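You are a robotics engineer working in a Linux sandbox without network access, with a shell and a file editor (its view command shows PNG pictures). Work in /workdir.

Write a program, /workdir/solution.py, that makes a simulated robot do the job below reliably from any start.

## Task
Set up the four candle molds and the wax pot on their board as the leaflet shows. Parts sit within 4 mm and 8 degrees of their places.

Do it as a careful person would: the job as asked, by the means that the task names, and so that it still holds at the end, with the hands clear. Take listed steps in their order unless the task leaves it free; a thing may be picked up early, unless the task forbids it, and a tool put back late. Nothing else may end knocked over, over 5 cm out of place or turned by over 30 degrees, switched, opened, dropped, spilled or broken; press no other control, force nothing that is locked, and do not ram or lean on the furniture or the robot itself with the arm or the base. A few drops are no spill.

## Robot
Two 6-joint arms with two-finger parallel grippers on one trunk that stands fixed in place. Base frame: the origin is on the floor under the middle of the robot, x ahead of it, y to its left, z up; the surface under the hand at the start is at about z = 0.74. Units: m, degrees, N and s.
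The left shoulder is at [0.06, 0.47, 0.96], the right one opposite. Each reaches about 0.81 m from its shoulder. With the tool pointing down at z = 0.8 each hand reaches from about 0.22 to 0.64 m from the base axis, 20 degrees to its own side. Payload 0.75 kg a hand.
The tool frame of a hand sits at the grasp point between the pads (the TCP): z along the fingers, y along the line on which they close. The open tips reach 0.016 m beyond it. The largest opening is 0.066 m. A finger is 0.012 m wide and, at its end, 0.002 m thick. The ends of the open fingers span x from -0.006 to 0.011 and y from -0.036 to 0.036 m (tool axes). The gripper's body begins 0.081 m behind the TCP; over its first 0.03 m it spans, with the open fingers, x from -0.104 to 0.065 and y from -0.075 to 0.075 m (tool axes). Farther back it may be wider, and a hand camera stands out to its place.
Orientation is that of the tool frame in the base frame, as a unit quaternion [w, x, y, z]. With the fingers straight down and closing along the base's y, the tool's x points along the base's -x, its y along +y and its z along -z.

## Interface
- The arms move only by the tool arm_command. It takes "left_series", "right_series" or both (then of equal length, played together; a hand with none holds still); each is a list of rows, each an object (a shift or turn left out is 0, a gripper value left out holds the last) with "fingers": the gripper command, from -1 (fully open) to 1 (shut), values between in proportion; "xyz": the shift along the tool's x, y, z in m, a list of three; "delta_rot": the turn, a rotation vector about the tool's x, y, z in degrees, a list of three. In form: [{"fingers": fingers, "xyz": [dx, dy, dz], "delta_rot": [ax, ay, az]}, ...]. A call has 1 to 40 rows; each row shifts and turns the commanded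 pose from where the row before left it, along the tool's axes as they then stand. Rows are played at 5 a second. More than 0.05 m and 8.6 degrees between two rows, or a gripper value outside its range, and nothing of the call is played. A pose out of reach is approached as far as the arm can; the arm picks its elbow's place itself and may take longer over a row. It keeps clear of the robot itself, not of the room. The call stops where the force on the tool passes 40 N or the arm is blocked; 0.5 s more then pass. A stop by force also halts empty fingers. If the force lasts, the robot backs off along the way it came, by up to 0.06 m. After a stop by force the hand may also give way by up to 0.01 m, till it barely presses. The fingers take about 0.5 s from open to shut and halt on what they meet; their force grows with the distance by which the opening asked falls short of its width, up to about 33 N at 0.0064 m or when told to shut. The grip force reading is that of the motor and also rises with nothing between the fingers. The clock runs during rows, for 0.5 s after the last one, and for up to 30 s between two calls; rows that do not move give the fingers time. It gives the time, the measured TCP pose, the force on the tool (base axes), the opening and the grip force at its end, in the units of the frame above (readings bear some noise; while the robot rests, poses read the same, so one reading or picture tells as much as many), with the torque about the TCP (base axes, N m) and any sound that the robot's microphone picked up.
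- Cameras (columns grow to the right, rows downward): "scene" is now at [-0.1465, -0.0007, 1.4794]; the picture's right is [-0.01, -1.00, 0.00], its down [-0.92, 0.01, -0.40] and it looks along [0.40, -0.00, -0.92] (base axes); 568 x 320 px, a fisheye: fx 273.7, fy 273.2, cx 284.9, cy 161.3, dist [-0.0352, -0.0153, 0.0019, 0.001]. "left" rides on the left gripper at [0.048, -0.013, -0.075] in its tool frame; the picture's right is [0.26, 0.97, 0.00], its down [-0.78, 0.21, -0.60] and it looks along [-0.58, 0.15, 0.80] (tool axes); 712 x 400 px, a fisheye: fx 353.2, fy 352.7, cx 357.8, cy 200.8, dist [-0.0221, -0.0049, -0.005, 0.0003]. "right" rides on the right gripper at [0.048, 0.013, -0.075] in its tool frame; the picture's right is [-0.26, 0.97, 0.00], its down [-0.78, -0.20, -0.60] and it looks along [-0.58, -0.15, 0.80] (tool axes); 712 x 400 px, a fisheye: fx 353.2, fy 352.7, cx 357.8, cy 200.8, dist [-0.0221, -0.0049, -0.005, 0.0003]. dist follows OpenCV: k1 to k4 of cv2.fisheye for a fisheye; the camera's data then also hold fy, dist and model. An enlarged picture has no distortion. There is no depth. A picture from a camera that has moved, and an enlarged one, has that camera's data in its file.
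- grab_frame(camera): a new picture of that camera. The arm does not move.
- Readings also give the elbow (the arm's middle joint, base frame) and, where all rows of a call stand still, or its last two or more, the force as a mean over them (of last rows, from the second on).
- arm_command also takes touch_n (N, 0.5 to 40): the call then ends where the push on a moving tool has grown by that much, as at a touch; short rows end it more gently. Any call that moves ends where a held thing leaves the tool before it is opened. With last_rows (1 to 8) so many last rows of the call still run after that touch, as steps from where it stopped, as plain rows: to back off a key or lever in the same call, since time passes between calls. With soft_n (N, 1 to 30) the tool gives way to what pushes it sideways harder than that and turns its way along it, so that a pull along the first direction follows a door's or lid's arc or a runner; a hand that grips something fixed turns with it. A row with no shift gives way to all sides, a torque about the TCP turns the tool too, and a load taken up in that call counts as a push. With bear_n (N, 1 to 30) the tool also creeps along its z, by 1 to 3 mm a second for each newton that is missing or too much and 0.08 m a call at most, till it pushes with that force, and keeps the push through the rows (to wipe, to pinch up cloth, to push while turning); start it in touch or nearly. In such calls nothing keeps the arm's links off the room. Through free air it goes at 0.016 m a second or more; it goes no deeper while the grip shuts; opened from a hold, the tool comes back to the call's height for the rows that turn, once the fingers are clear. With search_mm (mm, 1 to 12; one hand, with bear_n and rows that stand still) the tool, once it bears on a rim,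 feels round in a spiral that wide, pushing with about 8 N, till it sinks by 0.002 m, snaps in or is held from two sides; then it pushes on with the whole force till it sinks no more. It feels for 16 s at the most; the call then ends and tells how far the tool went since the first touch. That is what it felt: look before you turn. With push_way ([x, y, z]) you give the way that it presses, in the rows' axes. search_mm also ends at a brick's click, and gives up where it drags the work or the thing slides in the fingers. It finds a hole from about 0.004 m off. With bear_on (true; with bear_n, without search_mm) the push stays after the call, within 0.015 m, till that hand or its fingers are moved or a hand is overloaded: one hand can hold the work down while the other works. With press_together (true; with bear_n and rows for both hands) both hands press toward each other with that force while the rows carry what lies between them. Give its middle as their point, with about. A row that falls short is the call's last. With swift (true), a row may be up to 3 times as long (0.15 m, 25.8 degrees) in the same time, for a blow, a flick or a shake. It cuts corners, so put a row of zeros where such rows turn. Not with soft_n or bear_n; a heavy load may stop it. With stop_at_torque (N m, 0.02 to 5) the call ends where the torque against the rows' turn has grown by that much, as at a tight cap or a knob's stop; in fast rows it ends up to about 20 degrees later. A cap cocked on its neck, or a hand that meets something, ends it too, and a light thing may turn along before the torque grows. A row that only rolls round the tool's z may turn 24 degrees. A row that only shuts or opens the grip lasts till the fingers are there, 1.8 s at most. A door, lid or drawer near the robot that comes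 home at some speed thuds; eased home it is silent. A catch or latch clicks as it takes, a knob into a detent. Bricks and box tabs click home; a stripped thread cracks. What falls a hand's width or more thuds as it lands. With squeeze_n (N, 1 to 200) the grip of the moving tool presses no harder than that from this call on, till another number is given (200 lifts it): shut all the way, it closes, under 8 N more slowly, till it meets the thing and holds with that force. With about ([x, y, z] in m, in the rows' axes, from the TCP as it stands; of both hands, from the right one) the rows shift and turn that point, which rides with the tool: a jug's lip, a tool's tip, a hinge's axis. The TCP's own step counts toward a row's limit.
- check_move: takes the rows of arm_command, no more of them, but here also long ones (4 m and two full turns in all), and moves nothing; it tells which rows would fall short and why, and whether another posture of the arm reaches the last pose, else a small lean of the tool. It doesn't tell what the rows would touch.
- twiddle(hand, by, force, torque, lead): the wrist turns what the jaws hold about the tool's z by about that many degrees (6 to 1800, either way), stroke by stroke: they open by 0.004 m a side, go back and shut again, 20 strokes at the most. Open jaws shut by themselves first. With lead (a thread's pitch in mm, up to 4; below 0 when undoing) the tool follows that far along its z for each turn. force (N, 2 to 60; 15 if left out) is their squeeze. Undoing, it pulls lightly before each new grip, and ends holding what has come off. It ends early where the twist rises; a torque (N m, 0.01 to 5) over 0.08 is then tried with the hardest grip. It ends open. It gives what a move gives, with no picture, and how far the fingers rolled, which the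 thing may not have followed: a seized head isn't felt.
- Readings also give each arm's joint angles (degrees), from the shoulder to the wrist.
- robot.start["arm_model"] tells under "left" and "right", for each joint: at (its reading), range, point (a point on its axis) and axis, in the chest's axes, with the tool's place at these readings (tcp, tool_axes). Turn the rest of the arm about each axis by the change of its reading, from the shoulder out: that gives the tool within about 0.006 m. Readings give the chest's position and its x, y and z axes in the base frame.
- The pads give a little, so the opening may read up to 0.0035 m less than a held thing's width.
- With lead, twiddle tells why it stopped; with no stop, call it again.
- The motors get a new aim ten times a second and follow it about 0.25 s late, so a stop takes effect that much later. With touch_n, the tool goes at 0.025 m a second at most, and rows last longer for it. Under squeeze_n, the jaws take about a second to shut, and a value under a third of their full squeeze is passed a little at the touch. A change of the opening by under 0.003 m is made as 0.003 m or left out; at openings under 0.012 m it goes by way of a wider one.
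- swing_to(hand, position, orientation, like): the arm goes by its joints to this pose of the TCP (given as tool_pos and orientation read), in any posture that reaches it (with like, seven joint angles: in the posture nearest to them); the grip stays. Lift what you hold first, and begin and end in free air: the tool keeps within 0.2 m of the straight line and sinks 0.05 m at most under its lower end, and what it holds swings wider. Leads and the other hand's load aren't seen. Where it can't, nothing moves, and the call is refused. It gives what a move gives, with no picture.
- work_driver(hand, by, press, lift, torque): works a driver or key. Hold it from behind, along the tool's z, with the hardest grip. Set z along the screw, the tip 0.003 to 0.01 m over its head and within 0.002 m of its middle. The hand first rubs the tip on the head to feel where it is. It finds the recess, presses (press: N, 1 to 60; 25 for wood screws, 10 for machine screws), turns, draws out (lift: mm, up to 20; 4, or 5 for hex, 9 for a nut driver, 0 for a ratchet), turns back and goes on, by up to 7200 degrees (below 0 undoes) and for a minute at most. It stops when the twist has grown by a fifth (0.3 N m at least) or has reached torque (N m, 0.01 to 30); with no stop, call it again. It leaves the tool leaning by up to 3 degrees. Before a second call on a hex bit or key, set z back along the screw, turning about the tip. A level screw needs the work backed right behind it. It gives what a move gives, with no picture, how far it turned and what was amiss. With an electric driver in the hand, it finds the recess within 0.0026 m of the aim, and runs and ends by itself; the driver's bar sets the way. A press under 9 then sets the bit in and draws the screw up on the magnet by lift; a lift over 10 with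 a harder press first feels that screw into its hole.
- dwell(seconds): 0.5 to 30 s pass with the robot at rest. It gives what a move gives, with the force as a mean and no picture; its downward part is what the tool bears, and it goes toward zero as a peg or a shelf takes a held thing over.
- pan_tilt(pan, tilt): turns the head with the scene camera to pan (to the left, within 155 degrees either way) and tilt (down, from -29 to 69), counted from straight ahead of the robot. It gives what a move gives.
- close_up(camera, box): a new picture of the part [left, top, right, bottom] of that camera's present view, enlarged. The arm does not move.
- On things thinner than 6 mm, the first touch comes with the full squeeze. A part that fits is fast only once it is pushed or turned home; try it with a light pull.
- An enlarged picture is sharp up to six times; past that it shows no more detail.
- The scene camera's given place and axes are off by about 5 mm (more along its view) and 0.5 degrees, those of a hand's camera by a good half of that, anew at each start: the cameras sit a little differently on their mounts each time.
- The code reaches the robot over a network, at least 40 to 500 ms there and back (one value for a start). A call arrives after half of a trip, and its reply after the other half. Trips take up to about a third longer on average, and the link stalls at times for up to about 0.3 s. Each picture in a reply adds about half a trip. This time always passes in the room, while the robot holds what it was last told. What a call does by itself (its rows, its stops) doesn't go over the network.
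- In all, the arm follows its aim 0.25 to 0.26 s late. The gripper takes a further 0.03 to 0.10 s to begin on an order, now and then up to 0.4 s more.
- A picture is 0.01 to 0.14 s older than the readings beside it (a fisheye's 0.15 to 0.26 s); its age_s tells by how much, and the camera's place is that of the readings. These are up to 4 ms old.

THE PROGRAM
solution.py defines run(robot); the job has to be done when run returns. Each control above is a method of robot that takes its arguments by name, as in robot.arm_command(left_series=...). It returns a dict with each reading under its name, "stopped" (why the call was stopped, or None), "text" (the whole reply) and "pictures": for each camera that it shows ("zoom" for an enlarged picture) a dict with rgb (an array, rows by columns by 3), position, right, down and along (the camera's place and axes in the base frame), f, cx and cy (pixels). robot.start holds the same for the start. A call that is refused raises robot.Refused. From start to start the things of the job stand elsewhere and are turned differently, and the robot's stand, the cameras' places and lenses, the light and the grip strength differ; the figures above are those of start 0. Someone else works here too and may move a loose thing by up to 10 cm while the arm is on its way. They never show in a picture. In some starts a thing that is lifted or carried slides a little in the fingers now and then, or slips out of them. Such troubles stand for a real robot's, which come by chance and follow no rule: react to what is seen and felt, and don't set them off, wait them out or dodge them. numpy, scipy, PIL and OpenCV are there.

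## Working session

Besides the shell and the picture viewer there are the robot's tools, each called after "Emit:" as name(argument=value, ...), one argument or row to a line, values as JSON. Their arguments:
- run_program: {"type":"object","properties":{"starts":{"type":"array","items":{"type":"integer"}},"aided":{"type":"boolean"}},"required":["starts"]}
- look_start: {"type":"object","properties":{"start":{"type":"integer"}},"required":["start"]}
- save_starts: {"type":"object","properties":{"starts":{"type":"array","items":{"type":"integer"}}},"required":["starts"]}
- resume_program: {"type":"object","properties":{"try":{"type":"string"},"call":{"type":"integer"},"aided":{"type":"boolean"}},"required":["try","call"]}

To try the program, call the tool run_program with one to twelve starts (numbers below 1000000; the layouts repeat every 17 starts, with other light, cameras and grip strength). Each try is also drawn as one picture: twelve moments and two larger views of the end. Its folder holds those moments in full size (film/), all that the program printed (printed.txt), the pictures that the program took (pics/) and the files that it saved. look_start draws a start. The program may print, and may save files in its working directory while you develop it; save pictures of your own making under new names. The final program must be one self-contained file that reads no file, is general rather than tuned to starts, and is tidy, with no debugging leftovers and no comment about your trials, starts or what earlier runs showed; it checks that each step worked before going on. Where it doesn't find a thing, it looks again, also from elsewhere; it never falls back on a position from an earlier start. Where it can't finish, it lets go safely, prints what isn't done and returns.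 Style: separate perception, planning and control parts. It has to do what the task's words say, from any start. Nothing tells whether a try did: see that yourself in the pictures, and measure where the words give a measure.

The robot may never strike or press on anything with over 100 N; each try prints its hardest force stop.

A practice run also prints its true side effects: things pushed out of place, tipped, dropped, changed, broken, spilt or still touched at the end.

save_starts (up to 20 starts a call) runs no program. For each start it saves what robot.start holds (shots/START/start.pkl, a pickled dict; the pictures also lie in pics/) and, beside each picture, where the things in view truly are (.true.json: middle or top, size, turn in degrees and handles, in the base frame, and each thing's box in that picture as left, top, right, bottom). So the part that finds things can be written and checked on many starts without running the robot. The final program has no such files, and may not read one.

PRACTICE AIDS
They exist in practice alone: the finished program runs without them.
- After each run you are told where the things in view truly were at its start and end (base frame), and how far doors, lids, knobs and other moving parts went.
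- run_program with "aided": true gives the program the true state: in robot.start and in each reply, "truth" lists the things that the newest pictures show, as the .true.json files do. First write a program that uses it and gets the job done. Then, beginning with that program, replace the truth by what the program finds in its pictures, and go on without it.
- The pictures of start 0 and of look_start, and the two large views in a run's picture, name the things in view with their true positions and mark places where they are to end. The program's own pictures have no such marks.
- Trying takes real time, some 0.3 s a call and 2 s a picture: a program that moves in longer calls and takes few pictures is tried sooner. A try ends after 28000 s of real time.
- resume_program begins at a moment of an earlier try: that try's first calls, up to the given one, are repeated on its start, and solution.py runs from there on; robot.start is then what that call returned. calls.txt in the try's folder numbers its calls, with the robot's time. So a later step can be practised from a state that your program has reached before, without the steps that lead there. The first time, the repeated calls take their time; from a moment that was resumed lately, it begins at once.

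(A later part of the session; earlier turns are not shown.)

```bash
cd /workdir; cat src/30_view.py src/31_search.py
```

```text
# ======================================================================================================================
# Perception: pictures, and fitting models to them
# ======================================================================================================================

FAINT = 3.0 ** 2


class View:
    """An enlarged picture, which has no distortion."""

    def __init__(self, picture, camera):
        self.camera = camera
        self.rgb = cv2.GaussianBlur(picture["rgb"].astype(np.float32), (0, 0), 0.9)
        self.size = np.array(self.rgb.shape[1::-1])
        self.focal, self.centre = float(picture["f"]), np.array([picture["cx"], picture["cy"]], np.float32)
        self.white = white_of(picture["rgb"])
        self.masks, self.fields = {}, {}

    def project(self, points):
        return points[..., :2] / np.maximum(points[..., 2:], 1e-4) * self.focal + self.centre

    def normals(self, points, tangents):
        """Unit normals in the picture of edges that are given in the camera's frame."""
        along = tangents[..., :2] * points[..., 2:] - points[..., :2] * tangents[..., 2:]
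        return unit(np.stack([along[..., 1], -along[..., 0]], axis=-1))

    def contains(self, points, border=4):
        pixels = self.project(points)
        return (points[..., 2] > 0.01) & ((pixels > border) & (pixels < self.size - 1 - border)).all(axis=-1)

    def mask(self, colour):
        """Which pixels have one of the COLOURS."""
        if colour not in self.masks:
            if "hsv" not in self.masks:
                self.masks["hsv"] = cv2.split(cv2.cvtColor(self.rgb / self.white / 255, cv2.COLOR_RGB2HSV))
            hue, saturation, value = self.masks["hsv"]
            hues, saturations = COLOURS[colour]
            self.masks[colour] = (((hue - hues[0]) % 360 <= hues[1] - hues[0]) & (value > 0.06)
                                  & (saturation >= saturations[0]) & (saturation <= saturations[1])).astype(np.uint8)
        return self.masks[colour]

    def near(self, colour):
        """1 on and just beside pixels of the colour, else 0."""
        if colour is None:
            return np.ones(self.rgb.shape[:2], np.float32)
        return cv2.dilate(self.mask(colour), np.ones((7, 7), np.uint8)).astype(np.float32)

    def edge_field(self, colour, blur):
        """Edge directions as doubled angles, weighted by contrast and blurred; at half the picture's size."""
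        blur = max(0.6, round(blur) / 2)
        if (colour, blur) not in self.fields:
            small = cv2.resize(self.rgb, None, fx=0.5, fy=0.5, interpolation=cv2.INTER_AREA)
            dx, dy = (cv2.Sobel(small, cv2.CV_32F, *order) / 8 for order in ((1, 0), (0, 1)))
            xx, yy, xy = (dx * dx).sum(axis=2), (dy * dy).sum(axis=2), (dx * dy).sum(axis=2)
            weight = self.near(colour)[::2, ::2] / (xx + yy + FAINT + 12 * np.median(xx + yy)) * max(1.0, blur)
            self.fields = {(colour, blur): cv2.GaussianBlur(np.dstack([xx - yy, 2 * xy]) * weight[..., None], (0, 0), blur)}
        return self.fields[colour, blur]

    def agreement(self, points, tangents, poses, colour, blur):
        """How well the picture's edges agree with a thing's, for each of many poses of it in the camera's frame."""
        every, edge_field, scores = len(points) // 150 + 1, self.edge_field(colour, blur), []
        points, tangents = (np.c_[array, np.full(len(array), last)][::every].T.astype(np.float32)
                            for array, last in ((points, 1), (tangents, 0)))
        lens = np.c_[np.diag([self.focal / 2, self.focal / 2, 0])[:, :2], np.r_[(self.centre - 0.5) / 2, 1]]
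        for chunk in np.array_split(poses, len(poses) // 300 + 1):
            rows = np.ascontiguousarray((lens @ chunk[:, :3]).transpose(1, 0, 2), np.float32).reshape(-1, 4)
            (x, y, depth), (dx, dy, dz) = ((rows @ array).reshape(3, len(chunk), -1) for array in (points, tangents))
            depth = np.maximum(depth, 1e-4)
            x, y = x / depth, y / depth
            dx, dy = dx - x * dz, dy - y * dz
            found = cv2.remap(edge_field, x, y, cv2.INTER_LINEAR)
            xx, yy = dx * dx, dy * dy
            matches = (found[..., 0] * (yy - xx) - found[..., 1] * 2 * dx * dy) / (xx + yy + 1e-6)
            scores.append(np.clip(matches, -0.2, 0.8).mean(axis=1))
        return np.concatenate(scores)

    def edges_across(self, pixels, normals, reach, colour):
        """Offsets and weights of the strongest edges on lines of the given reach through the pixels."""
        offsets = np.arange(-reach - 2, reach + 3)
        lines = pixels[:, None] + offsets[None, :, None] * normals[:, None]
        sideways = (normals[:, ::-1] * (1, -1))[:, None]
        profile = np.mean([sample(self.rgb, lines + k * sideways) for k in (-2.5, 0, 2.5)], axis=0)
        slope = np.linalg.norm(profile[:, 2:] - profile[:, :-2], axis=2) / 2
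        before, here, after = slope[:, :-2], slope[:, 1:-1], slope[:, 2:]
        strength = np.where((here > before) & (here >= after) & (here > 1.3), here, 0)
        strength = strength * sample(self.near(colour), lines[:, 2:-2])
        exact = offsets[2:-2] + np.clip(0.5 * (before - after) / np.minimum(before - 2 * here + after, -1e-6), -1, 1)
        best = np.argsort(-strength, axis=1)[:, :5]
        strength = np.take_along_axis(strength, best, axis=1)
        return np.take_along_axis(exact, best, axis=1), strength / (strength + 4.0)


def camera_pose(picture):
    axes = Rotation.from_matrix(np.column_stack([picture["right"], picture["down"], picture["along"]]))
    return pose(picture["position"], axes.as_matrix())


def sample(image, pixels):
    return cv2.remap(image, pixels.astype(np.float32), None, cv2.INTER_LINEAR, borderMode=cv2.BORDER_REPLICATE)


def white_of(rgb):
    """The colour cast of a picture, from its greyish pixels."""
    pixels = rgb[::4, ::4].reshape(-1, 3).astype(np.float32) + 1
    grey = pixels[(pixels.min(axis=1) > 0.8 * pixels.max(axis=1)) & (pixels.min(axis=1) > 70)]
    return np.median(grey / grey.mean(axis=1, keepdims=True), axis=0) if len(grey) > 200 else np.ones(3, np.float32)


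class Lens:
    """The fisheye of one camera, for choosing the part of its view to enlarge."""

    def __init__(self, picture):
        self.matrix = np.array([[picture["f"], 0, picture["cx"]], [0, picture["fy"], picture["cy"]], [0, 0, 1]], float)
        self.distortion, self.size = np.array(picture["dist"], float), np.array(picture["rgb"].shape[1::-1])

    def project(self, points):
        flat = points[:, :2] / np.maximum(points[:, 2:], 0.01)
        return cv2.fisheye.distortPoints(flat[None], self.matrix, self.distortion)[0]

    def contains(self, points):
        pixels = self.project(points)
        return ((pixels > 5) & (pixels < self.size - 5)).all(axis=1)

    def box_round(self, points, margin):
        """A square within the picture round points in the camera's frame, with a margin in pixels."""
        pixels = np.clip(self.project(points), 0, self.size)
        side = int(np.clip(np.ptp(pixels, axis=0).max() + 2 * margin, self.size[0] / 5, self.size[1]))
        left, top = np.clip((pixels.min(axis=0) + pixels.max(axis=0) - side) / 2, 0, self.size - side).astype(int)
        return [int(left), int(top), int(left) + side, int(top) + side]


class Body:
    """A camera or a thing. If it has a base, it keeps its local pose on that as the base moves."""

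    def __init__(self, local, shape=None, base=None):
        self.local, self.shape, self.base = local, shape, base

    @property
    def pose(self):
        return self.base.pose @ self.local if self.base else self.local

    @pose.setter
    def pose(self, where):
        self.local = inverse(self.base.pose) @ where if self.base else where

    def put_on(self, base):
        where, self.base = self.pose, base
        self.pose = where


class Doubt:
    """How far a body may be from its present pose: standard deviations along and about the axes of a pivot."""

    def __init__(self, body, pivot, deviations):
        self.hinge, self.pivot, self.deviations = inverse(body.pose) @ pivot, pivot, deviations

    def rows(self, body):
        """Weighted equations that draw the body back to where it was."""
        return (step_transfer(self.hinge) / self.deviations[:, None],
                step_between(body.pose @ self.hinge, self.pivot) / self.deviations)


def sliding(thing, shift, turn, tilt=0.05):
    """The doubt about a thing that may have slid by millimetres, and turned or tilted by degrees, where it stands."""
    return Doubt(thing, pose(thing.pose[:3, 3]), spread((shift, shift, 0.2), (tilt, tilt, turn)))


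class Sighting:
    """The edges of one thing in one picture."""

    def __init__(self, view, thing, blockers=()):
        self.view, self.camera, self.thing, self.blockers = view, view.camera, thing, blockers
        self.pick_edges()

    def relative(self):
        return inverse(self.camera.pose) @ self.thing.pose

    def pick_edges(self, most=420):
        """Takes the model's edge points that should be visible, spread evenly over their length in the picture."""
        relative = self.relative()
        points, tangents = self.thing.shape.edges(inverse(relative)[:3, 3])
        seen = carry(relative, points)
        lengths = np.linalg.norm(np.cross(seen, tangents @ relative[:3, :3].T), axis=1) / (seen ** 2).sum(axis=1)
        keep = np.flatnonzero(self.view.contains(seen))
        for other in self.blockers:
            if other is not self.thing and len(keep):
                into_other = inverse(other.pose)
                there = carry(into_other @ self.thing.pose, points[keep])
                keep = keep[~other.shape.hides(carry(into_other, self.camera.pose[:3, 3]), there, 0.6 * MM)]
        self.in_sight = lengths[keep].sum() / (lengths.sum() + 1e-9)
        if len(keep):
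            spacing = max(np.percentile(lengths[keep], 70), lengths[keep].sum() / most)
            keep = keep[np.diff(np.cumsum(lengths[keep]) // spacing, prepend=-1) > 0]
        self.points, self.tangents = points[keep], tangents[keep]

    def scale(self):
        """Pixels to the metre at the thing."""
        return self.view.focal / np.median(carry(self.relative(), self.points)[:, 2])

    def sweep(self, pivot, play, finest=0.5 * MM, tries=8000):
        """The motion of the thing, within its play along and about the pivot's axes, that best matches the picture.

        A coarse grid of motions is tried, then ever finer ones round the best few; a small motion wins a tie.
        """
        if len(self.points) < 12:
            return np.eye(4)
        at_pivot, seen_from = inverse(pivot) @ self.thing.pose, inverse(self.camera.pose) @ pivot
        points = carry(at_pivot, self.points)
        levers = np.r_[1, 1, 1, [np.linalg.norm(np.delete(points, axis, axis=1), axis=1).mean() + MM for axis in range(3)]]
        stride = finest
        while np.prod(2 * np.round(play * levers / stride) + 1) > tries:
            stride *= 1.1
        steps = grid(play, stride / levers)
        while True:
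            scores = self.view.agreement(self.points, self.tangents, seen_from @ poses_of(steps) @ at_pivot,
                                         self.thing.shape.colour, stride * self.scale())
            scores -= 0.03 * ((steps / (play + 1e-9)) ** 2).sum(axis=1)
            if stride <= finest:
                return pivot @ poses_of(steps[[scores.argmax()]])[0] @ inverse(pivot)
            best = peaks(steps * levers / stride, scores, 1.5, 14)
            stride *= 0.6
            steps = (steps[best, None] + grid(np.minimum(play, stride / levers), stride / levers)).reshape(-1, 6)

    def find(self, pivot, play):
        """Moves the thing, within its play along and about the pivot's axes, to where it is seen; gives the support."""
        doubt = Doubt(self.thing, pivot, play / 2.5 + spread(0.05, 0.02))
        self.pick_edges()
        self.thing.pose = self.sweep(pivot, play) @ self.thing.pose
        fit([self], {self.thing: doubt})
        return self.support()

    def agreement(self):
        if len(self.points) < 12:
            return 0.0
        return self.view.agreement(self.points, self.tangents, self.relative()[None], self.thing.shape.colour, 1)[0]

    def measure(self, reach):
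        """Looks for edges within reach (in pixels) of where the model's edges fall."""
        relative = self.relative()
        seen = carry(relative, self.points)
        self.pixels = self.view.project(seen)
        self.normals = self.view.normals(seen, self.tangents @ relative[:3, :3].T)
        self.offsets, self.weights = self.view.edges_across(self.pixels, self.normals, reach, self.thing.shape.colour)

    def misfit(self, tolerance):
        """For each model point the way to its likeliest edge, in pixels, and how far that match is trusted."""
        moved = ((self.view.project(carry(self.relative(), self.points)) - self.pixels) * self.normals).sum(axis=1)
        gaps = self.offsets - moved[:, None]
        trust = self.weights / (1 + (gaps / tolerance) ** 2) ** 2
        best = trust.argmax(axis=1)[:, None]
        return np.take_along_axis(gaps, best, axis=1)[:, 0], np.take_along_axis(trust, best, axis=1)[:, 0]

    def slopes(self):
        """How the edges move, in pixels, with a step of the camera and with a step of the thing."""
        relative = self.relative()
        seen = carry(relative, self.points)
        pull = np.c_[self.normals, -(self.normals * seen[:, :2]).sum(axis=1) / seen[:, 2]] * self.view.focal
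        pull /= seen[:, 2:]
        local = pull @ relative[:3, :3]
        return -np.c_[pull, np.cross(seen, pull)], np.c_[local, np.cross(self.points, local)]

    def support(self):
        """The share of the model's visible edge points that lie on an edge of the picture."""
        self.pick_edges()
        if len(self.points) < 12:
            return 0.0
        self.measure(4)
        limit = max(1.2, 0.3 * MM * self.scale())
        return float(((np.abs(self.offsets) < limit) & (self.weights > 0.3)).any(axis=1).mean())

    def merit(self):
        """How surely the thing is there, from 0 to 1. It counts against it where it is hidden."""
        return (self.support() + self.agreement()) / 2 * (1 + self.in_sight) / 2


def fit(sightings, doubts, reaches=(1 * MM, 0.6 * MM, 0.35 * MM)):
    """Moves the doubted bodies so that the models' edges meet those in the pictures; gives each one's covariance."""
    place = {body: slice(6 * i, 6 * i + 6) for i, body in enumerate(doubts)}
    for reach in reaches:
        for sighting in sightings:
            sighting.pick_edges()
        pixels = {sighting: max(1.5, reach * sighting.scale()) for sighting in sightings if len(sighting.points) >= 6}
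        for sighting in pixels:
            sighting.measure(int(1.5 * pixels[sighting]) + 2)
        for tightness in (1.0, 0.8, 0.65, 0.5):
            rows, gaps = [], []
            for body, doubt in doubts.items():
                rows.append(np.zeros((6, 6 * len(doubts))))
                rows[-1][:, place[body]], gap = doubt.rows(body)
                gaps.append(gap)
            for sighting in pixels:
                gap, trust = sighting.misfit(max(1.0, tightness * pixels[sighting]))
                weight = np.sqrt(trust * min(1.0, 60 / len(gap))) / max(1.5, 0.4 * MM * sighting.scale())
                rows.append(np.zeros((len(gap), 6 * len(doubts))))
                gaps.append(gap * weight)
                for body, slope in zip((sighting.camera, sighting.thing), sighting.slopes()):
                    if body in place:
                        rows[-1][:, place[body]] = slope * weight[:, None]
            rows = np.vstack(rows)
            covariance = np.linalg.inv(rows.T @ rows)
            step = covariance @ rows.T @ np.concatenate(gaps)
            for body in doubts:
                body.pose = nudged(body.pose, step[place[body]])
    return {body: covariance[place[body], place[body]] for body in doubts}


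def step_transfer(relative):
    """Turns a small step of a frame into the step of another frame that rides on it at the relative pose."""
    back = relative[:3, :3].T
    lever = np.cross(relative[:3, 3], np.eye(3))
    return np.block([[back, back @ lever], [np.zeros((3, 3)), back]])


def grid(ranges, strides):
    """All points on a grid within the ranges on both sides of zero."""
    axes = [np.arange(-count, count + 1) * stride for count, stride in zip(np.round(ranges / strides), strides)]
    return np.stack(np.meshgrid(*axes, indexing="ij"), axis=-1).reshape(-1, len(axes))


def poses_of(steps):
    poses = np.tile(np.eye(4), (len(steps), 1, 1))
    poses[:, :3, :3], poses[:, :3, 3] = Rotation.from_rotvec(steps[:, 3:]).as_matrix(), steps[:, :3]
    return poses


def peaks(points, scores, radius, count):
    """The indices of the points with the best scores, no two of them within the radius."""
    order, best = np.argsort(-scores)[:5000], []
    while len(order) and len(best) < count:
        best.append(order[0])
        order = order[np.linalg.norm(points[order] - points[order[0]], axis=1) > radius]
    return best
# ======================================================================================================================
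# Perception: searching the table
# ======================================================================================================================

TABLE_LOW, TABLE_HIGH = np.array([0.2, -0.7]), np.array([0.85, 0.7])


class Thing(Body):
    """A thing of some kind. While it is lost, its pose is the last one known."""

    def __init__(self, kind, local, base=None, lost=False):
        super().__init__(local, kind.shape, base)
        self.kind, self.lost = kind, lost

    def middle(self):
        return carry(self.pose, self.shape.middle)

    def corners(self):
        return carry(self.pose, self.shape.corners)

    def skin(self):
        return carry(self.pose, self.shape.skin)

    def distance(self, points):
        return self.shape.distance(carry(inverse(self.pose), points))

    def overlaps(self, other):
        return np.linalg.norm(self.middle() - other.middle()) < 24 * MM or other.distance(self.skin()).min() < -1.5 * MM


def likely_spots(view, shape, stride, known):
    """Points on the table that are free of known things and where the picture has the shape's colour nearby."""
    spots = np.stack(np.meshgrid(*map(np.arange, TABLE_LOW, TABLE_HIGH, (stride, stride))), axis=-1).reshape(-1, 2)
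    spots = np.c_[spots, np.full(len(spots), TABLE_Z + min(shape.size[2] / 2, 12 * MM))]
    seen = carry(inverse(view.camera.pose), spots)
    keep, radius = view.contains(seen), shape.size[:2].min() / 2
    if shape.colour:
        to_colour = cv2.distanceTransform(1 - cv2.medianBlur(view.mask(shape.colour), 3), cv2.DIST_L2, 3)
        x, y = np.clip(view.project(seen), 0, view.size - 1).astype(int).T
        keep &= to_colour[y, x] * seen[:, 2] / view.focal < 0.7 * radius + stride
    spots = spots[keep]
    for other in known:
        spots = spots[other.distance(spots) > min(0.7 * radius, 12 * MM)]
    return spots[:, :2]


def rough_poses(view, kind, rest, stride, known):
    """Poses of a thing, resting as given, on a grid over the table, and their agreement with the picture."""
    camera, shape, poses, scores = view.camera, kind.shape, [np.zeros((0, 4, 4))], [np.zeros(0)]
    spots, into_camera = likely_spots(view, shape, stride, known), inverse(camera.pose)
    cells, cell_of = np.unique((spots / (50 * stride)).round(), axis=0, return_inverse=True)
    folds = kind.folds if lean_of(rest) < 0.1 else 1
    turns = int(4 * shape.size.max() / 2 / stride / folds) if folds else 1
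    for cell in range(len(cells)):
        here = spots[cell_of.ravel() == cell]
        blur = 0.7 * stride * view.focal / np.linalg.norm(np.r_[here.mean(axis=0), TABLE_Z] - camera.pose[:3, 3])
        for yaw in np.arange(turns) * 2 * np.pi / turns / max(folds, 1):
            typical = upright(*here.mean(axis=0), TABLE_Z, yaw) @ rest
            tried = np.tile(typical, (len(here), 1, 1))
            tried[:, :2, 3] += here - here.mean(axis=0)
            edges = shape.edges(carry(inverse(typical), camera.pose[:3, 3]), 150)
            agreement = view.agreement(*edges, into_camera @ tried, shape.colour, blur)
            best = np.argsort(-agreement)[:30]
            poses.append(tried[best])
            scores.append(agreement[best])
    return np.vstack(poses), np.concatenate(scores)


def turn_handle(view, pot):
    """Turns a pot about its axis to where its handle is seen."""
    def seen(turned):
        handle = Sighting(view, Body(turned, HANDLE), [Body(turned, POT_BODY)])
        return (handle.support() - 0.3) * len(handle.points)

    pot.pose = max((nudged(pot.pose, (0, 0, 0, 0, 0, turn * DEG)) for turn in range(0, 360, 4)), key=seen)


def search(views, kind, count, known, rests=(np.eye(4),)):
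    """Up to count things of a kind that rest on the table apart from the known ones, each with its merit."""
    stride, guesses, found = np.clip(kind.shape.size.max() / 22, 3 * MM, 12 * MM), [], []
    for view, rest in itertools.product(views, rests):
        poses, scores = rough_poses(view, kind, rest, stride, known)
        for _ in range(2 * count + 3 if len(scores) else 0):
            best = poses[scores.argmax()]
            guesses.append((scores.max(), view, Thing(kind, best)))
            turned = np.abs(poses[:, :3, :3] - best[:3, :3]).max(axis=(1, 2)) > 0.5
            scores[(np.linalg.norm(poses[:, :3, 3] - best[:3, 3], axis=1) < 4 * stride) & ~turned] = 0
    for _, view, thing in sorted(guesses, key=lambda guess: -guess[0])[:3 * count + 4]:
        sighting = Sighting(view, thing, known)
        fit([sighting], {thing: sliding(thing, 2 * stride / MM, 10)}, (stride, 0.6 * stride, 0.4 * stride))
        found.append((sighting.merit(), sighting))
    chosen = {}
    for merit, sighting in sorted(found, key=lambda pair: -pair[0]):
        thing = sighting.thing
        if len(chosen) < count and not any(thing.overlaps(other) for other in [*known, *chosen]):
            if kind is POT:
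                turn_handle(sighting.view, thing)
                fit([sighting], {thing: sliding(thing, 1, 5)})
            chosen[thing] = merit
    return chosen
```

```bash
cd /workdir; cat src/32_eyes.py src/40_kin.py
```

```text
# ======================================================================================================================
# Perception: keeping track of the scene
# ======================================================================================================================

INVENTORY = [RACK, BLOCK, POT, SEAL, COLLAR, BRIDGE] + [SHORT_PIN] * 3 + [BAR] * 3 + [MOLD] * 3
PANEL_FACE = np.array(list(itertools.product((-15, 0, 15), (0,), (80, 90)))) * MM
STRIPS = ((0.16, 0.66), (-0.28, 0.32), (-0.64, -0.14))


class Trouble(Exception):
    """A step didn't work."""


class Scene:
    """What is known of the things on the table."""

    def __init__(self):
        self.board, self.leaflet = Thing(BOARD, np.eye(4), lost=True), Thing(LEAFLET, upright(0.76, 0, TABLE_Z))
        self.all = [self.board, self.leaflet] + [Thing(kind, np.eye(4), lost=True) for kind in INVENTORY]
        self.placed, self.footprints = {}, []

    def things(self):
        return [thing for thing in self.all if not thing.lost and not (isinstance(thing.base, Thing) and thing.base.lost)]

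    def lost(self):
        return [thing for thing in self.all if thing.lost]

    def loose(self, kind):
        return [thing for thing in self.things() if thing.kind is kind and thing not in self.placed.values()]

    def seat(self, place):
        return self.board.pose @ place.seat

    def cloud(self, without=None):
        return np.vstack([thing.skin() for thing in self.things() if thing is not without])


class Eyes:
    """Takes pictures and brings the scene and the arms' calibrations up to date with them.

    Once a hand's camera is calibrated, its pose is taken as it is reckoned, and what it sees is moved to match.
    """

    def __init__(self, link, scene):
        self.link, self.scene, self.head = link, scene, None
        self.lenses = {name: Lens(picture) for name, picture in link.readings["pictures"].items()}

    def view(self, name, camera, points, margin):
        box = self.lenses[name].box_round(carry(inverse(camera.pose), points), margin)
        return View(self.link.call("close_up", camera=name, box=box)["pictures"]["zoom"], camera)

    def hand_view(self, arm, points, margin):
        """A picture of the points from a hand's camera, and all that may hide something in it."""
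        camera = Body(arm.pose @ arm.mount)
        fingers = Body(inverse(arm.mount), fingers_shape(round(arm.width(), 3)), camera)
        return self.view(arm.side, camera, points, margin), [*self.scene.things(), fingers]

    def survey(self):
        """Looks for all lost things from the head."""
        first = self.head is None
        if first:
            self.link.call("pan_tilt", pan=0, tilt=50)
            self.head = Body(camera_pose(self.link.call("grab_frame", camera="scene")["pictures"]["scene"]))
        views = [self.view("scene", self.head, np.array(list(itertools.product((0.24, 0.78), ys, (0.74, 0.8)))), 0)
                 for ys in STRIPS]
        if self.scene.board.lost:
            self.find_board(views, first)
        if first:
            self.find_leaflet(views[1])
        self.find_lost(views)

    def find_board(self, views, with_head):
        board = self.scene.board
        for found in search(views[1:2], BOARD, 1, []):
            board.pose = found.pose
        doubts = {board: sliding(board, 20, 5)}
        if with_head:
            doubts[self.head] = Doubt(self.head, self.head.pose, spread((4, 4, 7), 0.5))
        sightings = [Sighting(view, board, self.scene.placed.values()) for view in views]
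        fit(sightings, doubts, (4 * MM, 2 * MM, 1 * MM))
        board.lost = sightings[1].merit() < 0.44

    def find_leaflet(self, view):
        leaflet = self.scene.leaflet
        sighting = Sighting(view, leaflet)
        leaflet.pose = sighting.sweep(leaflet.pose, spread((160, 250, 0), (0, 0, 30)), 8 * MM, 30000) @ leaflet.pose
        fit([sighting], {leaflet: sliding(leaflet, 20, 5)}, (10 * MM, 5 * MM, 3 * MM))

    def find_lost(self, views):
        scene = self.scene
        for kind in dict.fromkeys(thing.kind for thing in scene.lost() if thing is not scene.board):
            lost = [thing for thing in scene.lost() if thing.kind is kind]
            for thing, (found, merit) in zip(lost, search(views, kind, len(lost), scene.things()).items()):
                if merit > 0.44:
                    thing.base, thing.local, thing.lost = None, found.pose, False
                    scene.footprints.append(thing.pose[:2, 3])
                    self.fill_holder(views, thing)

    def fill_holder(self, views, holder):
        """Adds the long pin to its block and the panels to their rack; the narrow panels are the dark ones."""
        known = {thing.kind for thing in self.scene.all}
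        if holder.kind is BLOCK and LONG_PIN not in known:
            self.scene.all.append(Thing(LONG_PIN, pose((0, 0, 4 * MM)), holder))
        if holder.kind is RACK and WIDE_PANEL not in known:
            slots = sorted((pose((0, y * MM, 4 * MM)) for y in RACK_SLOTS),
                           key=lambda slot: brightness(views, carry(holder.pose @ slot, PANEL_FACE)))
            self.scene.all += [Thing(kind, slot, holder) for kind, slot in zip([NARROW_PANEL] * 2 + [WIDE_PANEL] * 2, slots)]

    def find_mount(self, arm):
        """Measures where the hand's camera sits, from how it sees the open fingers."""
        camera, fingers = Body(arm.mount), Body(np.eye(4), finger_edges(WIDEST))
        sighting = Sighting(self.view(arm.side, camera, fingers.shape.points[::8] * (1, 0.5, 1), 200), fingers)
        doubts = {camera: Doubt(camera, camera.pose, spread(3, 0.3))}
        camera.pose = inverse(sighting.sweep(np.eye(4), spread(9, 0))) @ camera.pose
        fit([sighting], doubts, (1 * MM, 0.5 * MM, 0.3 * MM))
        if sighting.support() < 0.8:
            raise Trouble(f"the {arm.side} camera doesn't see its fingers")
        arm.mount = camera.pose

    def calibrate(self, arm):
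        """Learns from a look at the board, if that shows it well, how far the arm's readings are off."""
        board = self.scene.board
        view, blockers = self.hand_view(arm, carry(board.pose, board.shape.points[::20]), 200)
        camera, sighting = view.camera, Sighting(view, board, blockers)
        turn = np.clip(3 * np.linalg.norm(arm.calibration.deviations(arm.angles())[3:]) / DEG, 2.5, 9)
        camera.pose = inverse(sighting.sweep(camera.pose, spread(0, turn), 3 * MM, 30000)) @ camera.pose
        sighting.pick_edges()
        if len(sighting.points) > 100:
            pivot = pose(carry(board.pose, sighting.points.mean(axis=0)))
            camera.pose = inverse(sighting.sweep(pivot, spread((9, 9, 12), (2, 2, 1)), 1 * MM, 30000)) @ camera.pose
            covariance = fit([sighting], {camera: Doubt(camera, camera.pose, spread(15, 4))},
                             (3 * MM, 2 * MM, 1.2 * MM, 0.7 * MM, 0.4 * MM))[camera]
            if sighting.support() > 0.7:
                to_tool = step_transfer(inverse(arm.mount))
                arm.calibration.learn(arm.angles(), camera.pose @ inverse(arm.mount), to_tool @ covariance @ to_tool.T)

    def find_base(self, view, blockers, base, spot):
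        """Finds the board or a holder near its known pose, if enough of it is in the picture."""
        known, base.pose = base.pose, upright(*base.pose[:2, 3], TABLE_Z, yaw_of(base.pose))
        sighting = Sighting(view, base, blockers)
        play = spread((4, 4, 1.2), (0.3, 0.3, 0.8)) if base.kind is BOARD else spread((10, 10, 1.2), (0.3, 0.3, 6))
        if len(sighting.points) < 60:
            base.pose = known
        elif sighting.find(pose(spot), play) < 0.35:
            base.lost = True
            raise Trouble(f"the {base.kind.name} isn't where it was")

    def find_part(self, arm, part):
        """Finds a part near its known pose, from the hand that is to take it."""
        holder = part.base if isinstance(part.base, Thing) else None
        shown = [part, holder] if holder and holder.kind is not BOARD else [part]
        view, blockers = self.hand_view(arm, np.vstack([thing.corners() for thing in shown]), 60 / len(shown) ** 2)
        if holder:
            self.find_base(view, blockers, holder, part.pose[:3, 3])
            pivot, play = part.pose, spread((7 if holder.kind is RACK else 1.5, 1.5, 0.4), (3, 3 if holder.kind is BLOCK else 0.5, 1))
        elif part.base:
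            pivot, play = pose(part.middle()), spread(5, 3)
        else:
            pivot, play = pose(part.pose[:3, 3]), spread((14, 14, 1.2), (0.3, 0.3, 10 if part.kind.folds else 0))
        if Sighting(view, part, blockers).find(pivot, play) < 0.4:
            part.lost = not part.base or bool(holder)
            raise Trouble(f"the {part.kind.name} isn't where it was")

    def find_load(self, arm, view, blockers):
        """Finds how the part sits in the fingers: much as it was taken hold of, unless it has plainly slid."""
        load, before, trials = arm.load, arm.load.local, []
        for play in (spread((2, 0.7, 1.5), (2, 6, 2.5)), spread((8, 0.7, 14), (2, 25, 2.5))):
            load.local = arm.first_hold
            trials.append((Sighting(view, load, blockers).find(arm.pose @ pose(FINGER_TIP), play), load.local))
        slid = trials[1][0] > trials[0][0] + 0.12
        support, load.local = trials[slid]
        if support < 0.35:
            load.local = before
            raise Trouble(f"the {load.kind.name} isn't in the hand as it should be")
        if slid:
            arm.first_hold = load.local

    def check_load(self, arm):
        self.find_load(arm, *self.hand_view(arm, arm.load.corners(), 50))

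    def watch(self, arm, base, spot, guides, free):
        """Finds a base round a spot, the parts that are in the given places on it, and how a free load is held."""
        parts = [self.scene.placed[guide] for guide in guides]
        points = np.vstack([spot + np.array(list(itertools.product((-0.06, 0.06), (-0.06, 0.06), (0,)))),
                            *(part.corners() for part in (*parts, arm.load))])
        view, blockers = self.hand_view(arm, points, 25)
        if free:
            self.find_load(arm, view, blockers)
        self.find_base(view, blockers, base, spot)
        for part in parts:
            before = part.local
            if Sighting(view, part, blockers).find(part.pose, spread((1.5, 1.5, 0.5), (2, 2, 3))) < 0.4:
                part.local = before

    def is_seated(self, arm, part, seat):
        """Finds a part that has just been let go at a seat on its base, and tells whether it sits there."""
        spot = (part.base.pose @ seat)[:3, 3]
        part.local = seat
        view, blockers = self.hand_view(arm, np.vstack([part.corners(), spot + 0.05 * np.c_[QUADRANTS, [0] * 4]]), 25)
        self.find_base(view, blockers, part.base, spot)
        support = Sighting(view, part, blockers).find(part.pose, spread((2, 2, 1), (3, 3, 5)))
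        distance, angle = apart(part.local, seat)
        return support > 0.4 and distance < 3.5 * MM and angle < 7 * DEG


def brightness(views, points):
    view = max(views, key=lambda view: view.contains(carry(inverse(view.camera.pose), points)).sum())
    return np.median(sample(view.rgb, view.project(carry(inverse(view.camera.pose), points))[None]).mean(axis=2))
# ======================================================================================================================
# Kinematics
# ======================================================================================================================


def tool_pose(reply, side):
    w, x, y, z = reply[side + "_orientation"]
    return pose(reply[side + "_tool_pos"], Rotation.from_quat([x, y, z, w]).as_matrix())


class Chain:
    """The joints of one arm. Angles are in radians and leave out the joint that is locked."""

    def __init__(self, start, side):
        model = start["arm_model"][side]
        chest = pose(start["chest position"], np.array(start["chest axes"]).T)
        self.moving = [i for i, (low, high) in enumerate(model["range"]) if high > low]
        self.rest = np.array(model["at"])[self.moving] * DEG
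        self.low, self.high = np.array(model["range"])[self.moving].T * DEG
        self.points = carry(chest, np.array(model["point"])[self.moving])
        self.axes = unit(np.array(model["axis"])[self.moving] @ chest[:3, :3].T)
        self.tool = chest @ pose(model["tcp"], Rotation.from_matrix(np.array(model["tool_axes"]).T).as_matrix())
        self.measure_links()

    def links(self, angles):
        """The tool's pose, and the joints' points and axes, at these angles."""
        frame, points, axes = np.eye(4), np.empty((6, 3)), np.empty((6, 3))
        for i, (point, axis, change) in enumerate(zip(self.points, self.axes, angles - self.rest)):
            points[i], axes[i] = frame[:3, :3] @ point + frame[:3, 3], frame[:3, :3] @ axis
            turn = rotation(axis * change)
            frame = frame @ pose(point - turn @ point, turn)
        return frame @ self.tool, points, axes

    def forward(self, angles):
        return self.links(angles)[0]

    def jacobian(self, angles):
        """The tool's pose, and how it shifts and turns in the base's axes with each joint."""
        tool, points, axes = self.links(angles)
        return tool, np.hstack([np.cross(axes, tool[:3, 3] - points), axes]).T

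    def measure_links(self):
        """Finds the measures that the closed-form inverse needs, from the posture with a level forearm."""
        tool, points, axes = self.links(np.array([0, 0, 90, 0, 90, 0]) * DEG)
        self.shoulder, self.upper_arm = points[1], (points[2] - points[1])[[0, 2]]
        self.forearm, self.hand = np.linalg.norm(points[4] - points[2]), np.linalg.norm(tool[:3, 3] - points[4])
        self.signs = np.sign(axes[np.arange(6), [2, 1, 1, 0, 1, 2]]) * (1, 1, 1, 1, 1, -1)

    def solve(self, tools):
        """Joint angles, with the elbow up and the wrist bent down, for one or many poses; NaN if out of reach."""
        wrist = tools[..., :3, 3] - self.hand * tools[..., :3, 2] - self.shoulder
        out, up = np.hypot(wrist[..., 0], wrist[..., 1]), wrist[..., 2]
        span, upper = np.hypot(out, up), np.linalg.norm(self.upper_arm)
        opening = (upper ** 2 + span ** 2 - self.forearm ** 2) / (2 * upper * span)
        rise = np.arctan2(up, out) + np.arccos(np.where(np.abs(opening) < 1, opening, np.nan))
        pan = np.arctan2(wrist[..., 1], wrist[..., 0])
        lift = np.arctan2(self.upper_arm[1], self.upper_arm[0]) - rise
        pitch = np.arctan2(upper * np.sin(rise) - up, out - upper * np.cos(rise))
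        along = np.stack([np.cos(pan) * np.cos(pitch), np.sin(pan) * np.cos(pitch), -np.sin(pitch)], axis=-1)
        side = np.stack([-np.sin(pan), np.cos(pan), 0 * pan], axis=-1)
        seen = np.stack([along, side, np.cross(along, side)], axis=-2) @ tools[..., :3, :3]
        roll = np.arctan2(seen[..., 1, 2], -seen[..., 2, 2])
        bend = np.arccos(np.clip(seen[..., 0, 2], -1, 1))
        spin = np.arctan2(seen[..., 0, 1], -seen[..., 0, 0])
        return np.stack([pan, lift, pitch - lift + np.pi / 2, roll, bend, spin], axis=-1) * self.signs

    def weight_torques(self, angles):
        """The torque of the arm's own weight about each joint."""
        tool, points, axes = self.links(angles)
        ends = np.vstack([points[1:], tool[:3, 3]])
        centres = ends[:-1] + np.array([0.75, 0.5, 0.5, 0.4, 0.0])[:, None] * np.diff(ends, axis=0)
        centres[-1] = carry(tool, (-0.005, 0, -0.115))
        forces = np.outer((0.8, 0.32, 0.41, 0.12, 0.6), (0, 0, -9.81))
        return np.array([axes[i] @ np.cross(centres - points[i], forces)[max(0, i - 1):].sum(axis=0) for i in range(6)])


class Calibration:
    """Where a hand truly is at given joint readings, as learned from pictures.

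    The readings are taken to be off by a shift of the base, an offset of each joint and a small step of the tool.
    """
    DEVIATIONS = np.r_[[8 * MM] * 3, [2 * DEG] * 6, spread(0.7, 0.3)]
    UNEXPLAINED = np.diag(spread(0.5, 0.12) ** 2)

    def __init__(self, chain):
        self.chain, self.errors, self.samples = chain, np.zeros(15), []
        self.covariance = np.diag(self.DEVIATIONS ** 2)

    def forward(self, angles):
        return shifted(nudged(self.chain.forward(angles + self.errors[3:9]), self.errors[9:]), self.errors[:3])

    def solve(self, tools):
        step = inverse(nudged(np.eye(4), self.errors[9:]))
        return self.chain.solve(pose(-self.errors[:3]) @ tools @ step) - self.errors[3:9]

    def slopes(self, angles):
        """How the tool steps with each of the errors."""
        tool, jacobian = self.chain.jacobian(angles + self.errors[3:9])
        into_tool = np.kron(np.eye(2), tool[:3, :3].T)
        return np.c_[into_tool[:, :3], into_tool @ jacobian, np.eye(6)]

    def deviations(self, angles):
        """How far the tool may be from where it is reckoned to be."""
        slopes = self.slopes(angles)
        return np.sqrt(np.diag(slopes @ self.covariance @ slopes.T + self.UNEXPLAINED))

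    def learn(self, angles, seen, covariance):
        """Takes in that the tool was seen at a pose while its joints read these angles."""
        self.samples.append((angles, seen, np.linalg.inv(covariance + self.UNEXPLAINED)))
        for _ in range(3):
            known, pull = np.diag(self.DEVIATIONS ** -2.0), -self.errors * self.DEVIATIONS ** -2.0
            for angles, seen, weight in self.samples:
                slopes = self.slopes(angles)
                known = known + slopes.T @ weight @ slopes
                pull = pull + slopes.T @ weight @ step_between(self.forward(angles), seen)
            self.covariance = np.linalg.inv(known)
            self.errors = self.errors + self.covariance @ pull
```

```bash
cd /workdir; cat src/50_plan.py
```

```text
# ======================================================================================================================
# Planning
# ======================================================================================================================

STAND_OFF = 40 * MM
HOVER = 14 * MM
LIFT = 35 * MM
MEETING_COST = 10
MEETING_POSES = np.array([pose((x, y, 0.94), turn) for x, y in ((0.33, 0), (0.42, 0), (0.37, -0.1), (0.37, 0.1))
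                          for turn in Rotation.random(1000, 0).as_matrix()])


def backed(tool, distance):
    return tool @ pose((0, 0, -distance))


def canted(seat, angle):
    """The pose, a little above its seat, in which a part is let go that is canted by so many degrees."""
    return seat @ pose((0, 0, (6 + 0.4 * abs(angle)) * MM), (angle * DEG, 0, 0)) @ pose((0, 0, -6 * MM))


def posture_cost(angles):
    """How awkward postures are; infinite where they are out of reach or too near a limit."""
    _, lift, elbow, roll, bend, spin = np.moveaxis(angles / DEG, -1, 0)
    allowed = ((np.abs(lift) < 67) & (elbow > 21) & (elbow < 160) & (np.abs(roll) < 130) & (bend > 25) & (bend < 120)
               & (np.abs(spin) < 165))
    strains = ((45 - elbow) / 12, (elbow - 130) / 15, (bend - 100) / 10, (50 - bend) / 12, np.abs(roll) / 60,
               (np.abs(spin) - 110) / 35)
    return np.where(allowed, sum(np.maximum(strain, 0) ** 2 for strain in strains), np.inf)


def clearance(tool, width, cloud):
    """How far a hand stays from the points of a cloud; below zero if it would touch them or the table."""
    hand = hand_shape(round(width, 3))
    if carry(tool, hand.corners)[:, 2].min() < TABLE_Z:
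        return -1.0
    points = carry(inverse(tool), cloud)
    points = points[(np.abs(points - (-0.02, 0, -0.11)) < (0.13, 0.12, 0.17)).all(axis=1)]
    return hand.distance(points).min(initial=0.04)


def blind_cost(kind, grip):
    """How badly the hand's camera sees the foot of a part that is held so."""
    x, _, z = inverse(grip.tool)[:3, 3] - (0.048, 0, -0.075)
    angle = np.arctan2(-x, z) / DEG
    return (max(0, 10 - angle) / 4) ** 2 + (max(0, angle - 24) / 6) ** 2 * (kind.shape.size[2] > 0.06)


@dataclass(eq=False)
class Stance:
    """An arm that holds a part at a pose with a grip."""
    arm: "Arm"
    grip: Grip
    where: np.ndarray
    cost: float

    def tool(self):
        return self.where @ self.grip.tool


@dataclass(eq=False)
class Plan:
    """How a part is taken and put down, and the pairs of stances that pass it from hand to hand in between."""
    take: Stance
    put: Stance
    meetings: tuple = ()
    arrives: bool = True


class Stances:
    """The ways in which an arm can hold a part at a pose, or one that looks alike, and lift it by some height."""

    def __init__(self, arm, kind, where, lift, cloud, extras=0.0, cants=(0,)):
        self.arm, self.kind, self.cloud, self.best = arm, kind, cloud, {}
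        self.poses = np.array([canted(alike, cant) for alike in kind.alike(where) for cant in cants])
        tools = self.poses[None] @ np.array([grip.tool for grip in kind.grips])[:, None]
        costs = [posture_cost(arm.calibration.solve(at)) for at in (tools, raised(tools, lift), backed(tools, STAND_OFF))]
        leans = np.arccos(np.clip(-tools[..., 2, 2], -1, 1))
        self.costs = np.mean(costs, axis=0) + (leans / (25 * DEG)) ** 2 + np.reshape(extras, (-1, 1))
        self.costs += np.resize(np.divide(cants, 3) ** 2, len(self.poses))
        self.bounds = self.costs.min(axis=1)

    def with_grip(self, index):
        """The best stance with one of the kind's grips that keeps the hand clear of other things."""
        if index not in self.best:
            grip = self.kind.grips[index]
            best = Stance(self.arm, grip, None, np.inf)
            for i in np.argsort(self.costs[index]):
                if self.costs[index, i] >= best.cost:
                    break
                tool = self.poses[i] @ grip.tool
                gap = min(clearance(tool, grip.opening, self.cloud), clearance(tool, grip.width, self.cloud),
                          clearance(backed(tool, STAND_OFF), grip.opening, self.cloud) - 6 * MM)
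                cost = self.costs[index, i] + (max(0, 12 * MM - gap) / (4 * MM)) ** 2
                if gap > 1.5 * MM and cost < best.cost:
                    best = Stance(self.arm, grip, self.poses[i], cost)
            self.best[index] = best
        return self.best[index]

    def all(self):
        return sorted((stance for stance in map(self.with_grip, range(len(self.bounds))) if stance.cost < np.inf),
                      key=lambda stance: stance.cost + stance.grip.cost)


def same_grip(takes, puts):
    """The cheapest cost and pair of stances of one arm that share a grip."""
    best = np.inf, None, None
    bounds = takes.bounds + puts.bounds + [grip.cost for grip in takes.kind.grips]
    for index in np.argsort(bounds):
        if bounds[index] >= best[0]:
            break
        take, put = takes.with_grip(index), puts.with_grip(index)
        best = min(best, (take.cost + put.cost + take.grip.cost, take, put), key=lambda option: option[0])
    return best


class Planner:
    def __init__(self, scene, arms):
        self.scene, self.arms = scene, arms

    def next_place(self, places):
        """The open place of the leaflet's earliest unfinished step that lies farthest off, or None."""
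        still_open = [place for place in places if place not in self.scene.placed]
        return max((place for place in still_open if place.kind is still_open[0].kind),
                   key=lambda place: round(self.scene.seat(place)[0, 3] / 0.03), default=None)

    def part_for(self, place, places):
        """Of the loose parts of a kind, the one that stands as far left among them as the place among the open ones."""
        parts = sorted(self.scene.loose(place.kind), key=lambda part: part.pose[1, 3])
        if not parts:
            raise Trouble(f"no {place.kind.name} is to be seen")
        others = [other for other in places if other.kind is place.kind and other not in self.scene.placed]
        rank = sum(self.scene.seat(other)[1, 3] < self.scene.seat(place)[1, 3] - 0.01 for other in others)
        return parts[min(rank, len(parts) - 1)]

    def guides_offset(self, guides):
        """How far the tops of the parts in the given places stand aside from where they belong, on the board."""
        offsets = [np.zeros(3)] * (not guides)
        for guide in guides:
            top = (0, 0, guide.kind.shape.size[2])
            offsets.append(carry(self.scene.placed[guide].local, top) - carry(guide.seat, top))
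        return np.mean(offsets, axis=0) * (1, 1, 0)

    def plan(self, part, place):
        kind, cloud = part.kind, self.scene.cloud(without=part)
        blind = [blind_cost(kind, grip) for grip in kind.grips]
        takes = [Stances(arm, kind, part.pose, LIFT, cloud) for arm in self.arms]
        puts = [Stances(arm, kind, self.scene.seat(place), max(place.gates) + HOVER, cloud, blind, kind.cants)
                for arm in self.arms]
        cost, take, put = min(map(same_grip, takes, puts), key=lambda option: option[0])
        options = [(cost, Plan(take, put))]
        if cost > 14:
            options.append(self.by_table(part, takes, puts, cloud) if kind.stands else self.by_air(kind, takes, puts))
        cost, plan = min(options, key=lambda option: option[0])
        if cost == np.inf:
            raise Trouble(f"no hand can bring the {kind.name} to its place")
        return plan

    def by_table(self, part, takes, puts, cloud):
        """The cost of moving a part by way of a free spot on the table, and the plan for getting it there."""
        kind, best = part.kind, (np.inf, None)
        table = ConvexHull([self.scene.leaflet.pose[:2, 3], *self.scene.footprints]).equations
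        spots = np.array(list(itertools.product(np.arange(0.26, 0.7, 0.015), np.arange(-0.2, 0.21, 0.015))))
        spots = spots[(spots @ table[:, :2].T + table[:, 2] < 0).all(axis=1)]
        room = KDTree(cloud[:, :2]).query(spots)[0] - np.linalg.norm(kind.shape.corners[:, :2], axis=1).max()
        awkward = sum(np.linalg.norm(spots - arm.chain.shoulder[:2], axis=1) ** 2 for arm in self.arms)
        awkward = np.where(room > 8 * MM, awkward + 3 * np.maximum(0, 0.03 - room), np.inf)
        for _ in range(6):
            if awkward.min(initial=np.inf) == np.inf:
                break
            spot = spots[awkward.argmin()]
            awkward[np.linalg.norm(spots - spot, axis=1) < 0.05] = np.inf
            for yaw in np.arange(0, 360 / kind.folds, 30) * DEG if kind.folds else (0,):
                there = [Stances(arm, kind, upright(*spot, TABLE_Z, yaw), LIFT, cloud) for arm in self.arms]
                cost, take, put = min(map(same_grip, takes, there), key=lambda option: option[0])
                cost += 6 + min(same_grip(*pair)[0] for pair in zip(there, puts)) if cost < best[0] else np.inf
                if cost < best[0]:
                    best = cost, Plan(take, put, arrives=False)
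        return best

    def by_air(self, kind, takes, puts):
        """The cost and plan of passing a part from hand to hand, by way of its side grips where once won't do."""
        best, ends = (np.inf, None), {stances.arm: stances.all()[:16] for stances in puts}
        holds = [(take.cost + take.grip.cost, take, take, ()) for stances in takes for take in stances.all()]
        for _ in range(3):
            holds.sort(key=lambda hold: hold[0])
            for arm in self.arms:
                for put in ends[arm]:
                    cost, _, take, meetings = pass_on(kind, holds, put, best[0])
                    if cost < best[0]:
                        best = cost, Plan(take, put, meetings)
            holds = [pass_on(kind, holds, Stance(arm, grip, None, 0), best[0] - MEETING_COST)
                     for arm in self.arms for grip in kind.side_grips]
        return best

    def route(self, arm, goal, others=()):
        """The sections of a path in joint angles to the goal's, as low as it can be while it clears all things."""
        start = arm.angles()
        cloud = np.vstack([self.scene.cloud(without=arm.load), *others])
        lowest = min(arm.calibration.forward(angles)[2, 3] for angles in (start, goal))
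        best = -np.inf, None
        for level in lowest + np.arange(0, 0.3, 0.03):
            up, down = climb(arm, start, level), climb(arm, goal, level)
            across = np.linspace(up[-1], down[-1], int(np.abs(down[-1] - up[-1]).max() / (2 * DEG)) + 2)
            gap = np.inf
            for angles in across:
                gap = min(gap, loaded_clearance(arm, angles, cloud))
                if gap <= best[0]:
                    break
            if gap > best[0]:
                best = gap, (up[1:], across[1:], down[-2::-1])
            if gap > 22 * MM:
                break
        return best[1]

    def calibration_posture(self, arm, tried):
        """A posture for seeing the board from well above it, about which the arm's calibration knows least."""
        board, cloud, options = self.scene.board, self.scene.cloud(), []
        for along, yaw, tilt, roll, height in itertools.product((-0.14, 0, 0.12), range(-135, 136, 45), (-25, 0, 25),
                                                                (-20, 0, 20), (0.17, 0.22)):
            tool = pose(turn=(0, 0, yaw * DEG)) @ DOWN @ pose(turn=(roll * DEG, tilt * DEG, 0))
            sight = tool[:3, :3] @ (-0.3, 0, 0.95)
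            eye = carry(board.pose, (along, 0, BOARD_TOP * MM)) + sight * height / sight[2]
            tool[:3, 3] = eye - tool[:3, :3] @ arm.mount[:3, 3]
            angles = arm.calibration.solve(tool)
            if posture_cost(angles) < 3 and all(np.abs(angles - other).max() > 10 * DEG for other in tried):
                doubt = np.linalg.norm(arm.calibration.deviations(angles) / spread(1, 0.3))
                options.append((doubt if tried else -abs(tilt) - abs(roll) - abs(yaw) / 3 + 1000 * height, angles))
        for _, angles in sorted(options, key=lambda option: -option[0]):
            if clearance(raised(arm.calibration.forward(angles), -20 * MM), WIDEST, cloud) > 30 * MM:
                return angles
        raise Trouble(f"the {arm.side} hand can't get a view of the board")


def pass_on(kind, holds, wanted, limit):
    """The cheapest way, under a limit, from one of the other arm's holds to a wanted stance.

    A hold is its cost, its stance, the stance that took the part, and the meetings since; the cheap ones come first.
    """
    best = np.inf, wanted, None, ()
    for cost, stance, take, meetings in holds:
        cost += MEETING_COST + wanted.cost + wanted.grip.cost
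        if cost >= min(best[0], limit):
            break
        if stance.arm is not wanted.arm:
            extra, pair = meeting(kind, stance.arm, stance.grip, wanted.arm, wanted.grip)
            if cost + extra < min(best[0], limit):
                best = cost + extra, wanted, take, (*meetings, pair)
    return best


@lru_cache(maxsize=None)
def meeting(kind, giver, giving, taker, taking):
    """The cost and stances of the easiest hand-over from one grip to another, each hand coming from its own side."""
    best = np.inf, None
    for turn in kind.alike(np.eye(4))[::1 if kind.folds else 6]:
        gap = gap_between_hands(giving, taking, turn)
        if gap > 12 * MM:
            wheres = MEETING_POSES @ pose(-carry(giving.tool, FINGER_TIP))
            costs, sides = (max(0, 30 * MM - gap) / (8 * MM)) ** 2, 0
            for arm, grip in ((giver, giving.tool), (taker, turn @ taking.tool)):
                tools = wheres @ grip
                costs = costs + sum(posture_cost(arm.calibration.solve(at)) for at in (tools, backed(tools, 2 * STAND_OFF)))
                costs = costs + (np.arccos(np.clip(-tools[:, 2, 2], -1, 1)) / (60 * DEG)) ** 2
                sides = sides + backed(tools, arm.chain.hand)[:, 1, 3] * np.sign(arm.chain.shoulder[1])
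            costs = np.where(sides > 0.2, costs / 2, np.inf)
            if costs.min() < best[0]:
                where = wheres[costs.argmin()]
                best = costs.min(), (Stance(giver, giving, where, 0), Stance(taker, taking, where @ turn, 0))
    return best


def gap_between_hands(giving, taking, turn):
    """How far two hands stay apart on a part, the taker's grip being turned about the part's axis."""
    relative = inverse(giving.tool) @ turn @ taking.tool
    if relative[2, 2] > np.cos(55 * DEG):
        return 0.0
    giver, taker = hand_shape(round(giving.opening, 3)), hand_shape(round(taking.opening, 3))
    return min(giver.distance(carry(relative, taker.skin)).min(), taker.distance(carry(inverse(relative), giver.skin)).min())


def climb(arm, angles, level):
    """Joint angles on the way up to a height of the tool: straight up as far as the arm reaches, then by its shoulder."""
    tool, path = arm.calibration.forward(angles), [angles]
    rise = max(0.0, level - tool[2, 3])
    for height in np.linspace(0, rise, int(np.ceil(rise / 0.02 - 1e-6)) + 1)[1:]:
        straight = arm.calibration.solve(raised(tool, height))
        if posture_cost(straight) == np.inf:
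            swing = (level - arm.calibration.forward(path[-1])[2, 3]) / np.linalg.norm(tool[:2, 3] - arm.chain.shoulder[:2])
            return np.array(path + [path[-1] - (0, swing, 0, 0, 0, 0)])
        path.append(straight)


def loaded_clearance(arm, angles, cloud):
    """How far the hand and its load stay from the points of a cloud and from the table."""
    tool = arm.calibration.forward(angles)
    gap = min(clearance(tool, max(arm.width(), arm.opening), cloud), tool[2, 3] - TABLE_Z - 0.02)
    if arm.load:
        load = Thing(arm.load.kind, tool @ arm.load.local)
        near = cloud[(np.abs(cloud - load.middle()) < 0.1).all(axis=1)]
        gap = min(gap, load.distance(near).min(initial=1), load.corners()[:, 2].min() - TABLE_Z)
    return gap
```

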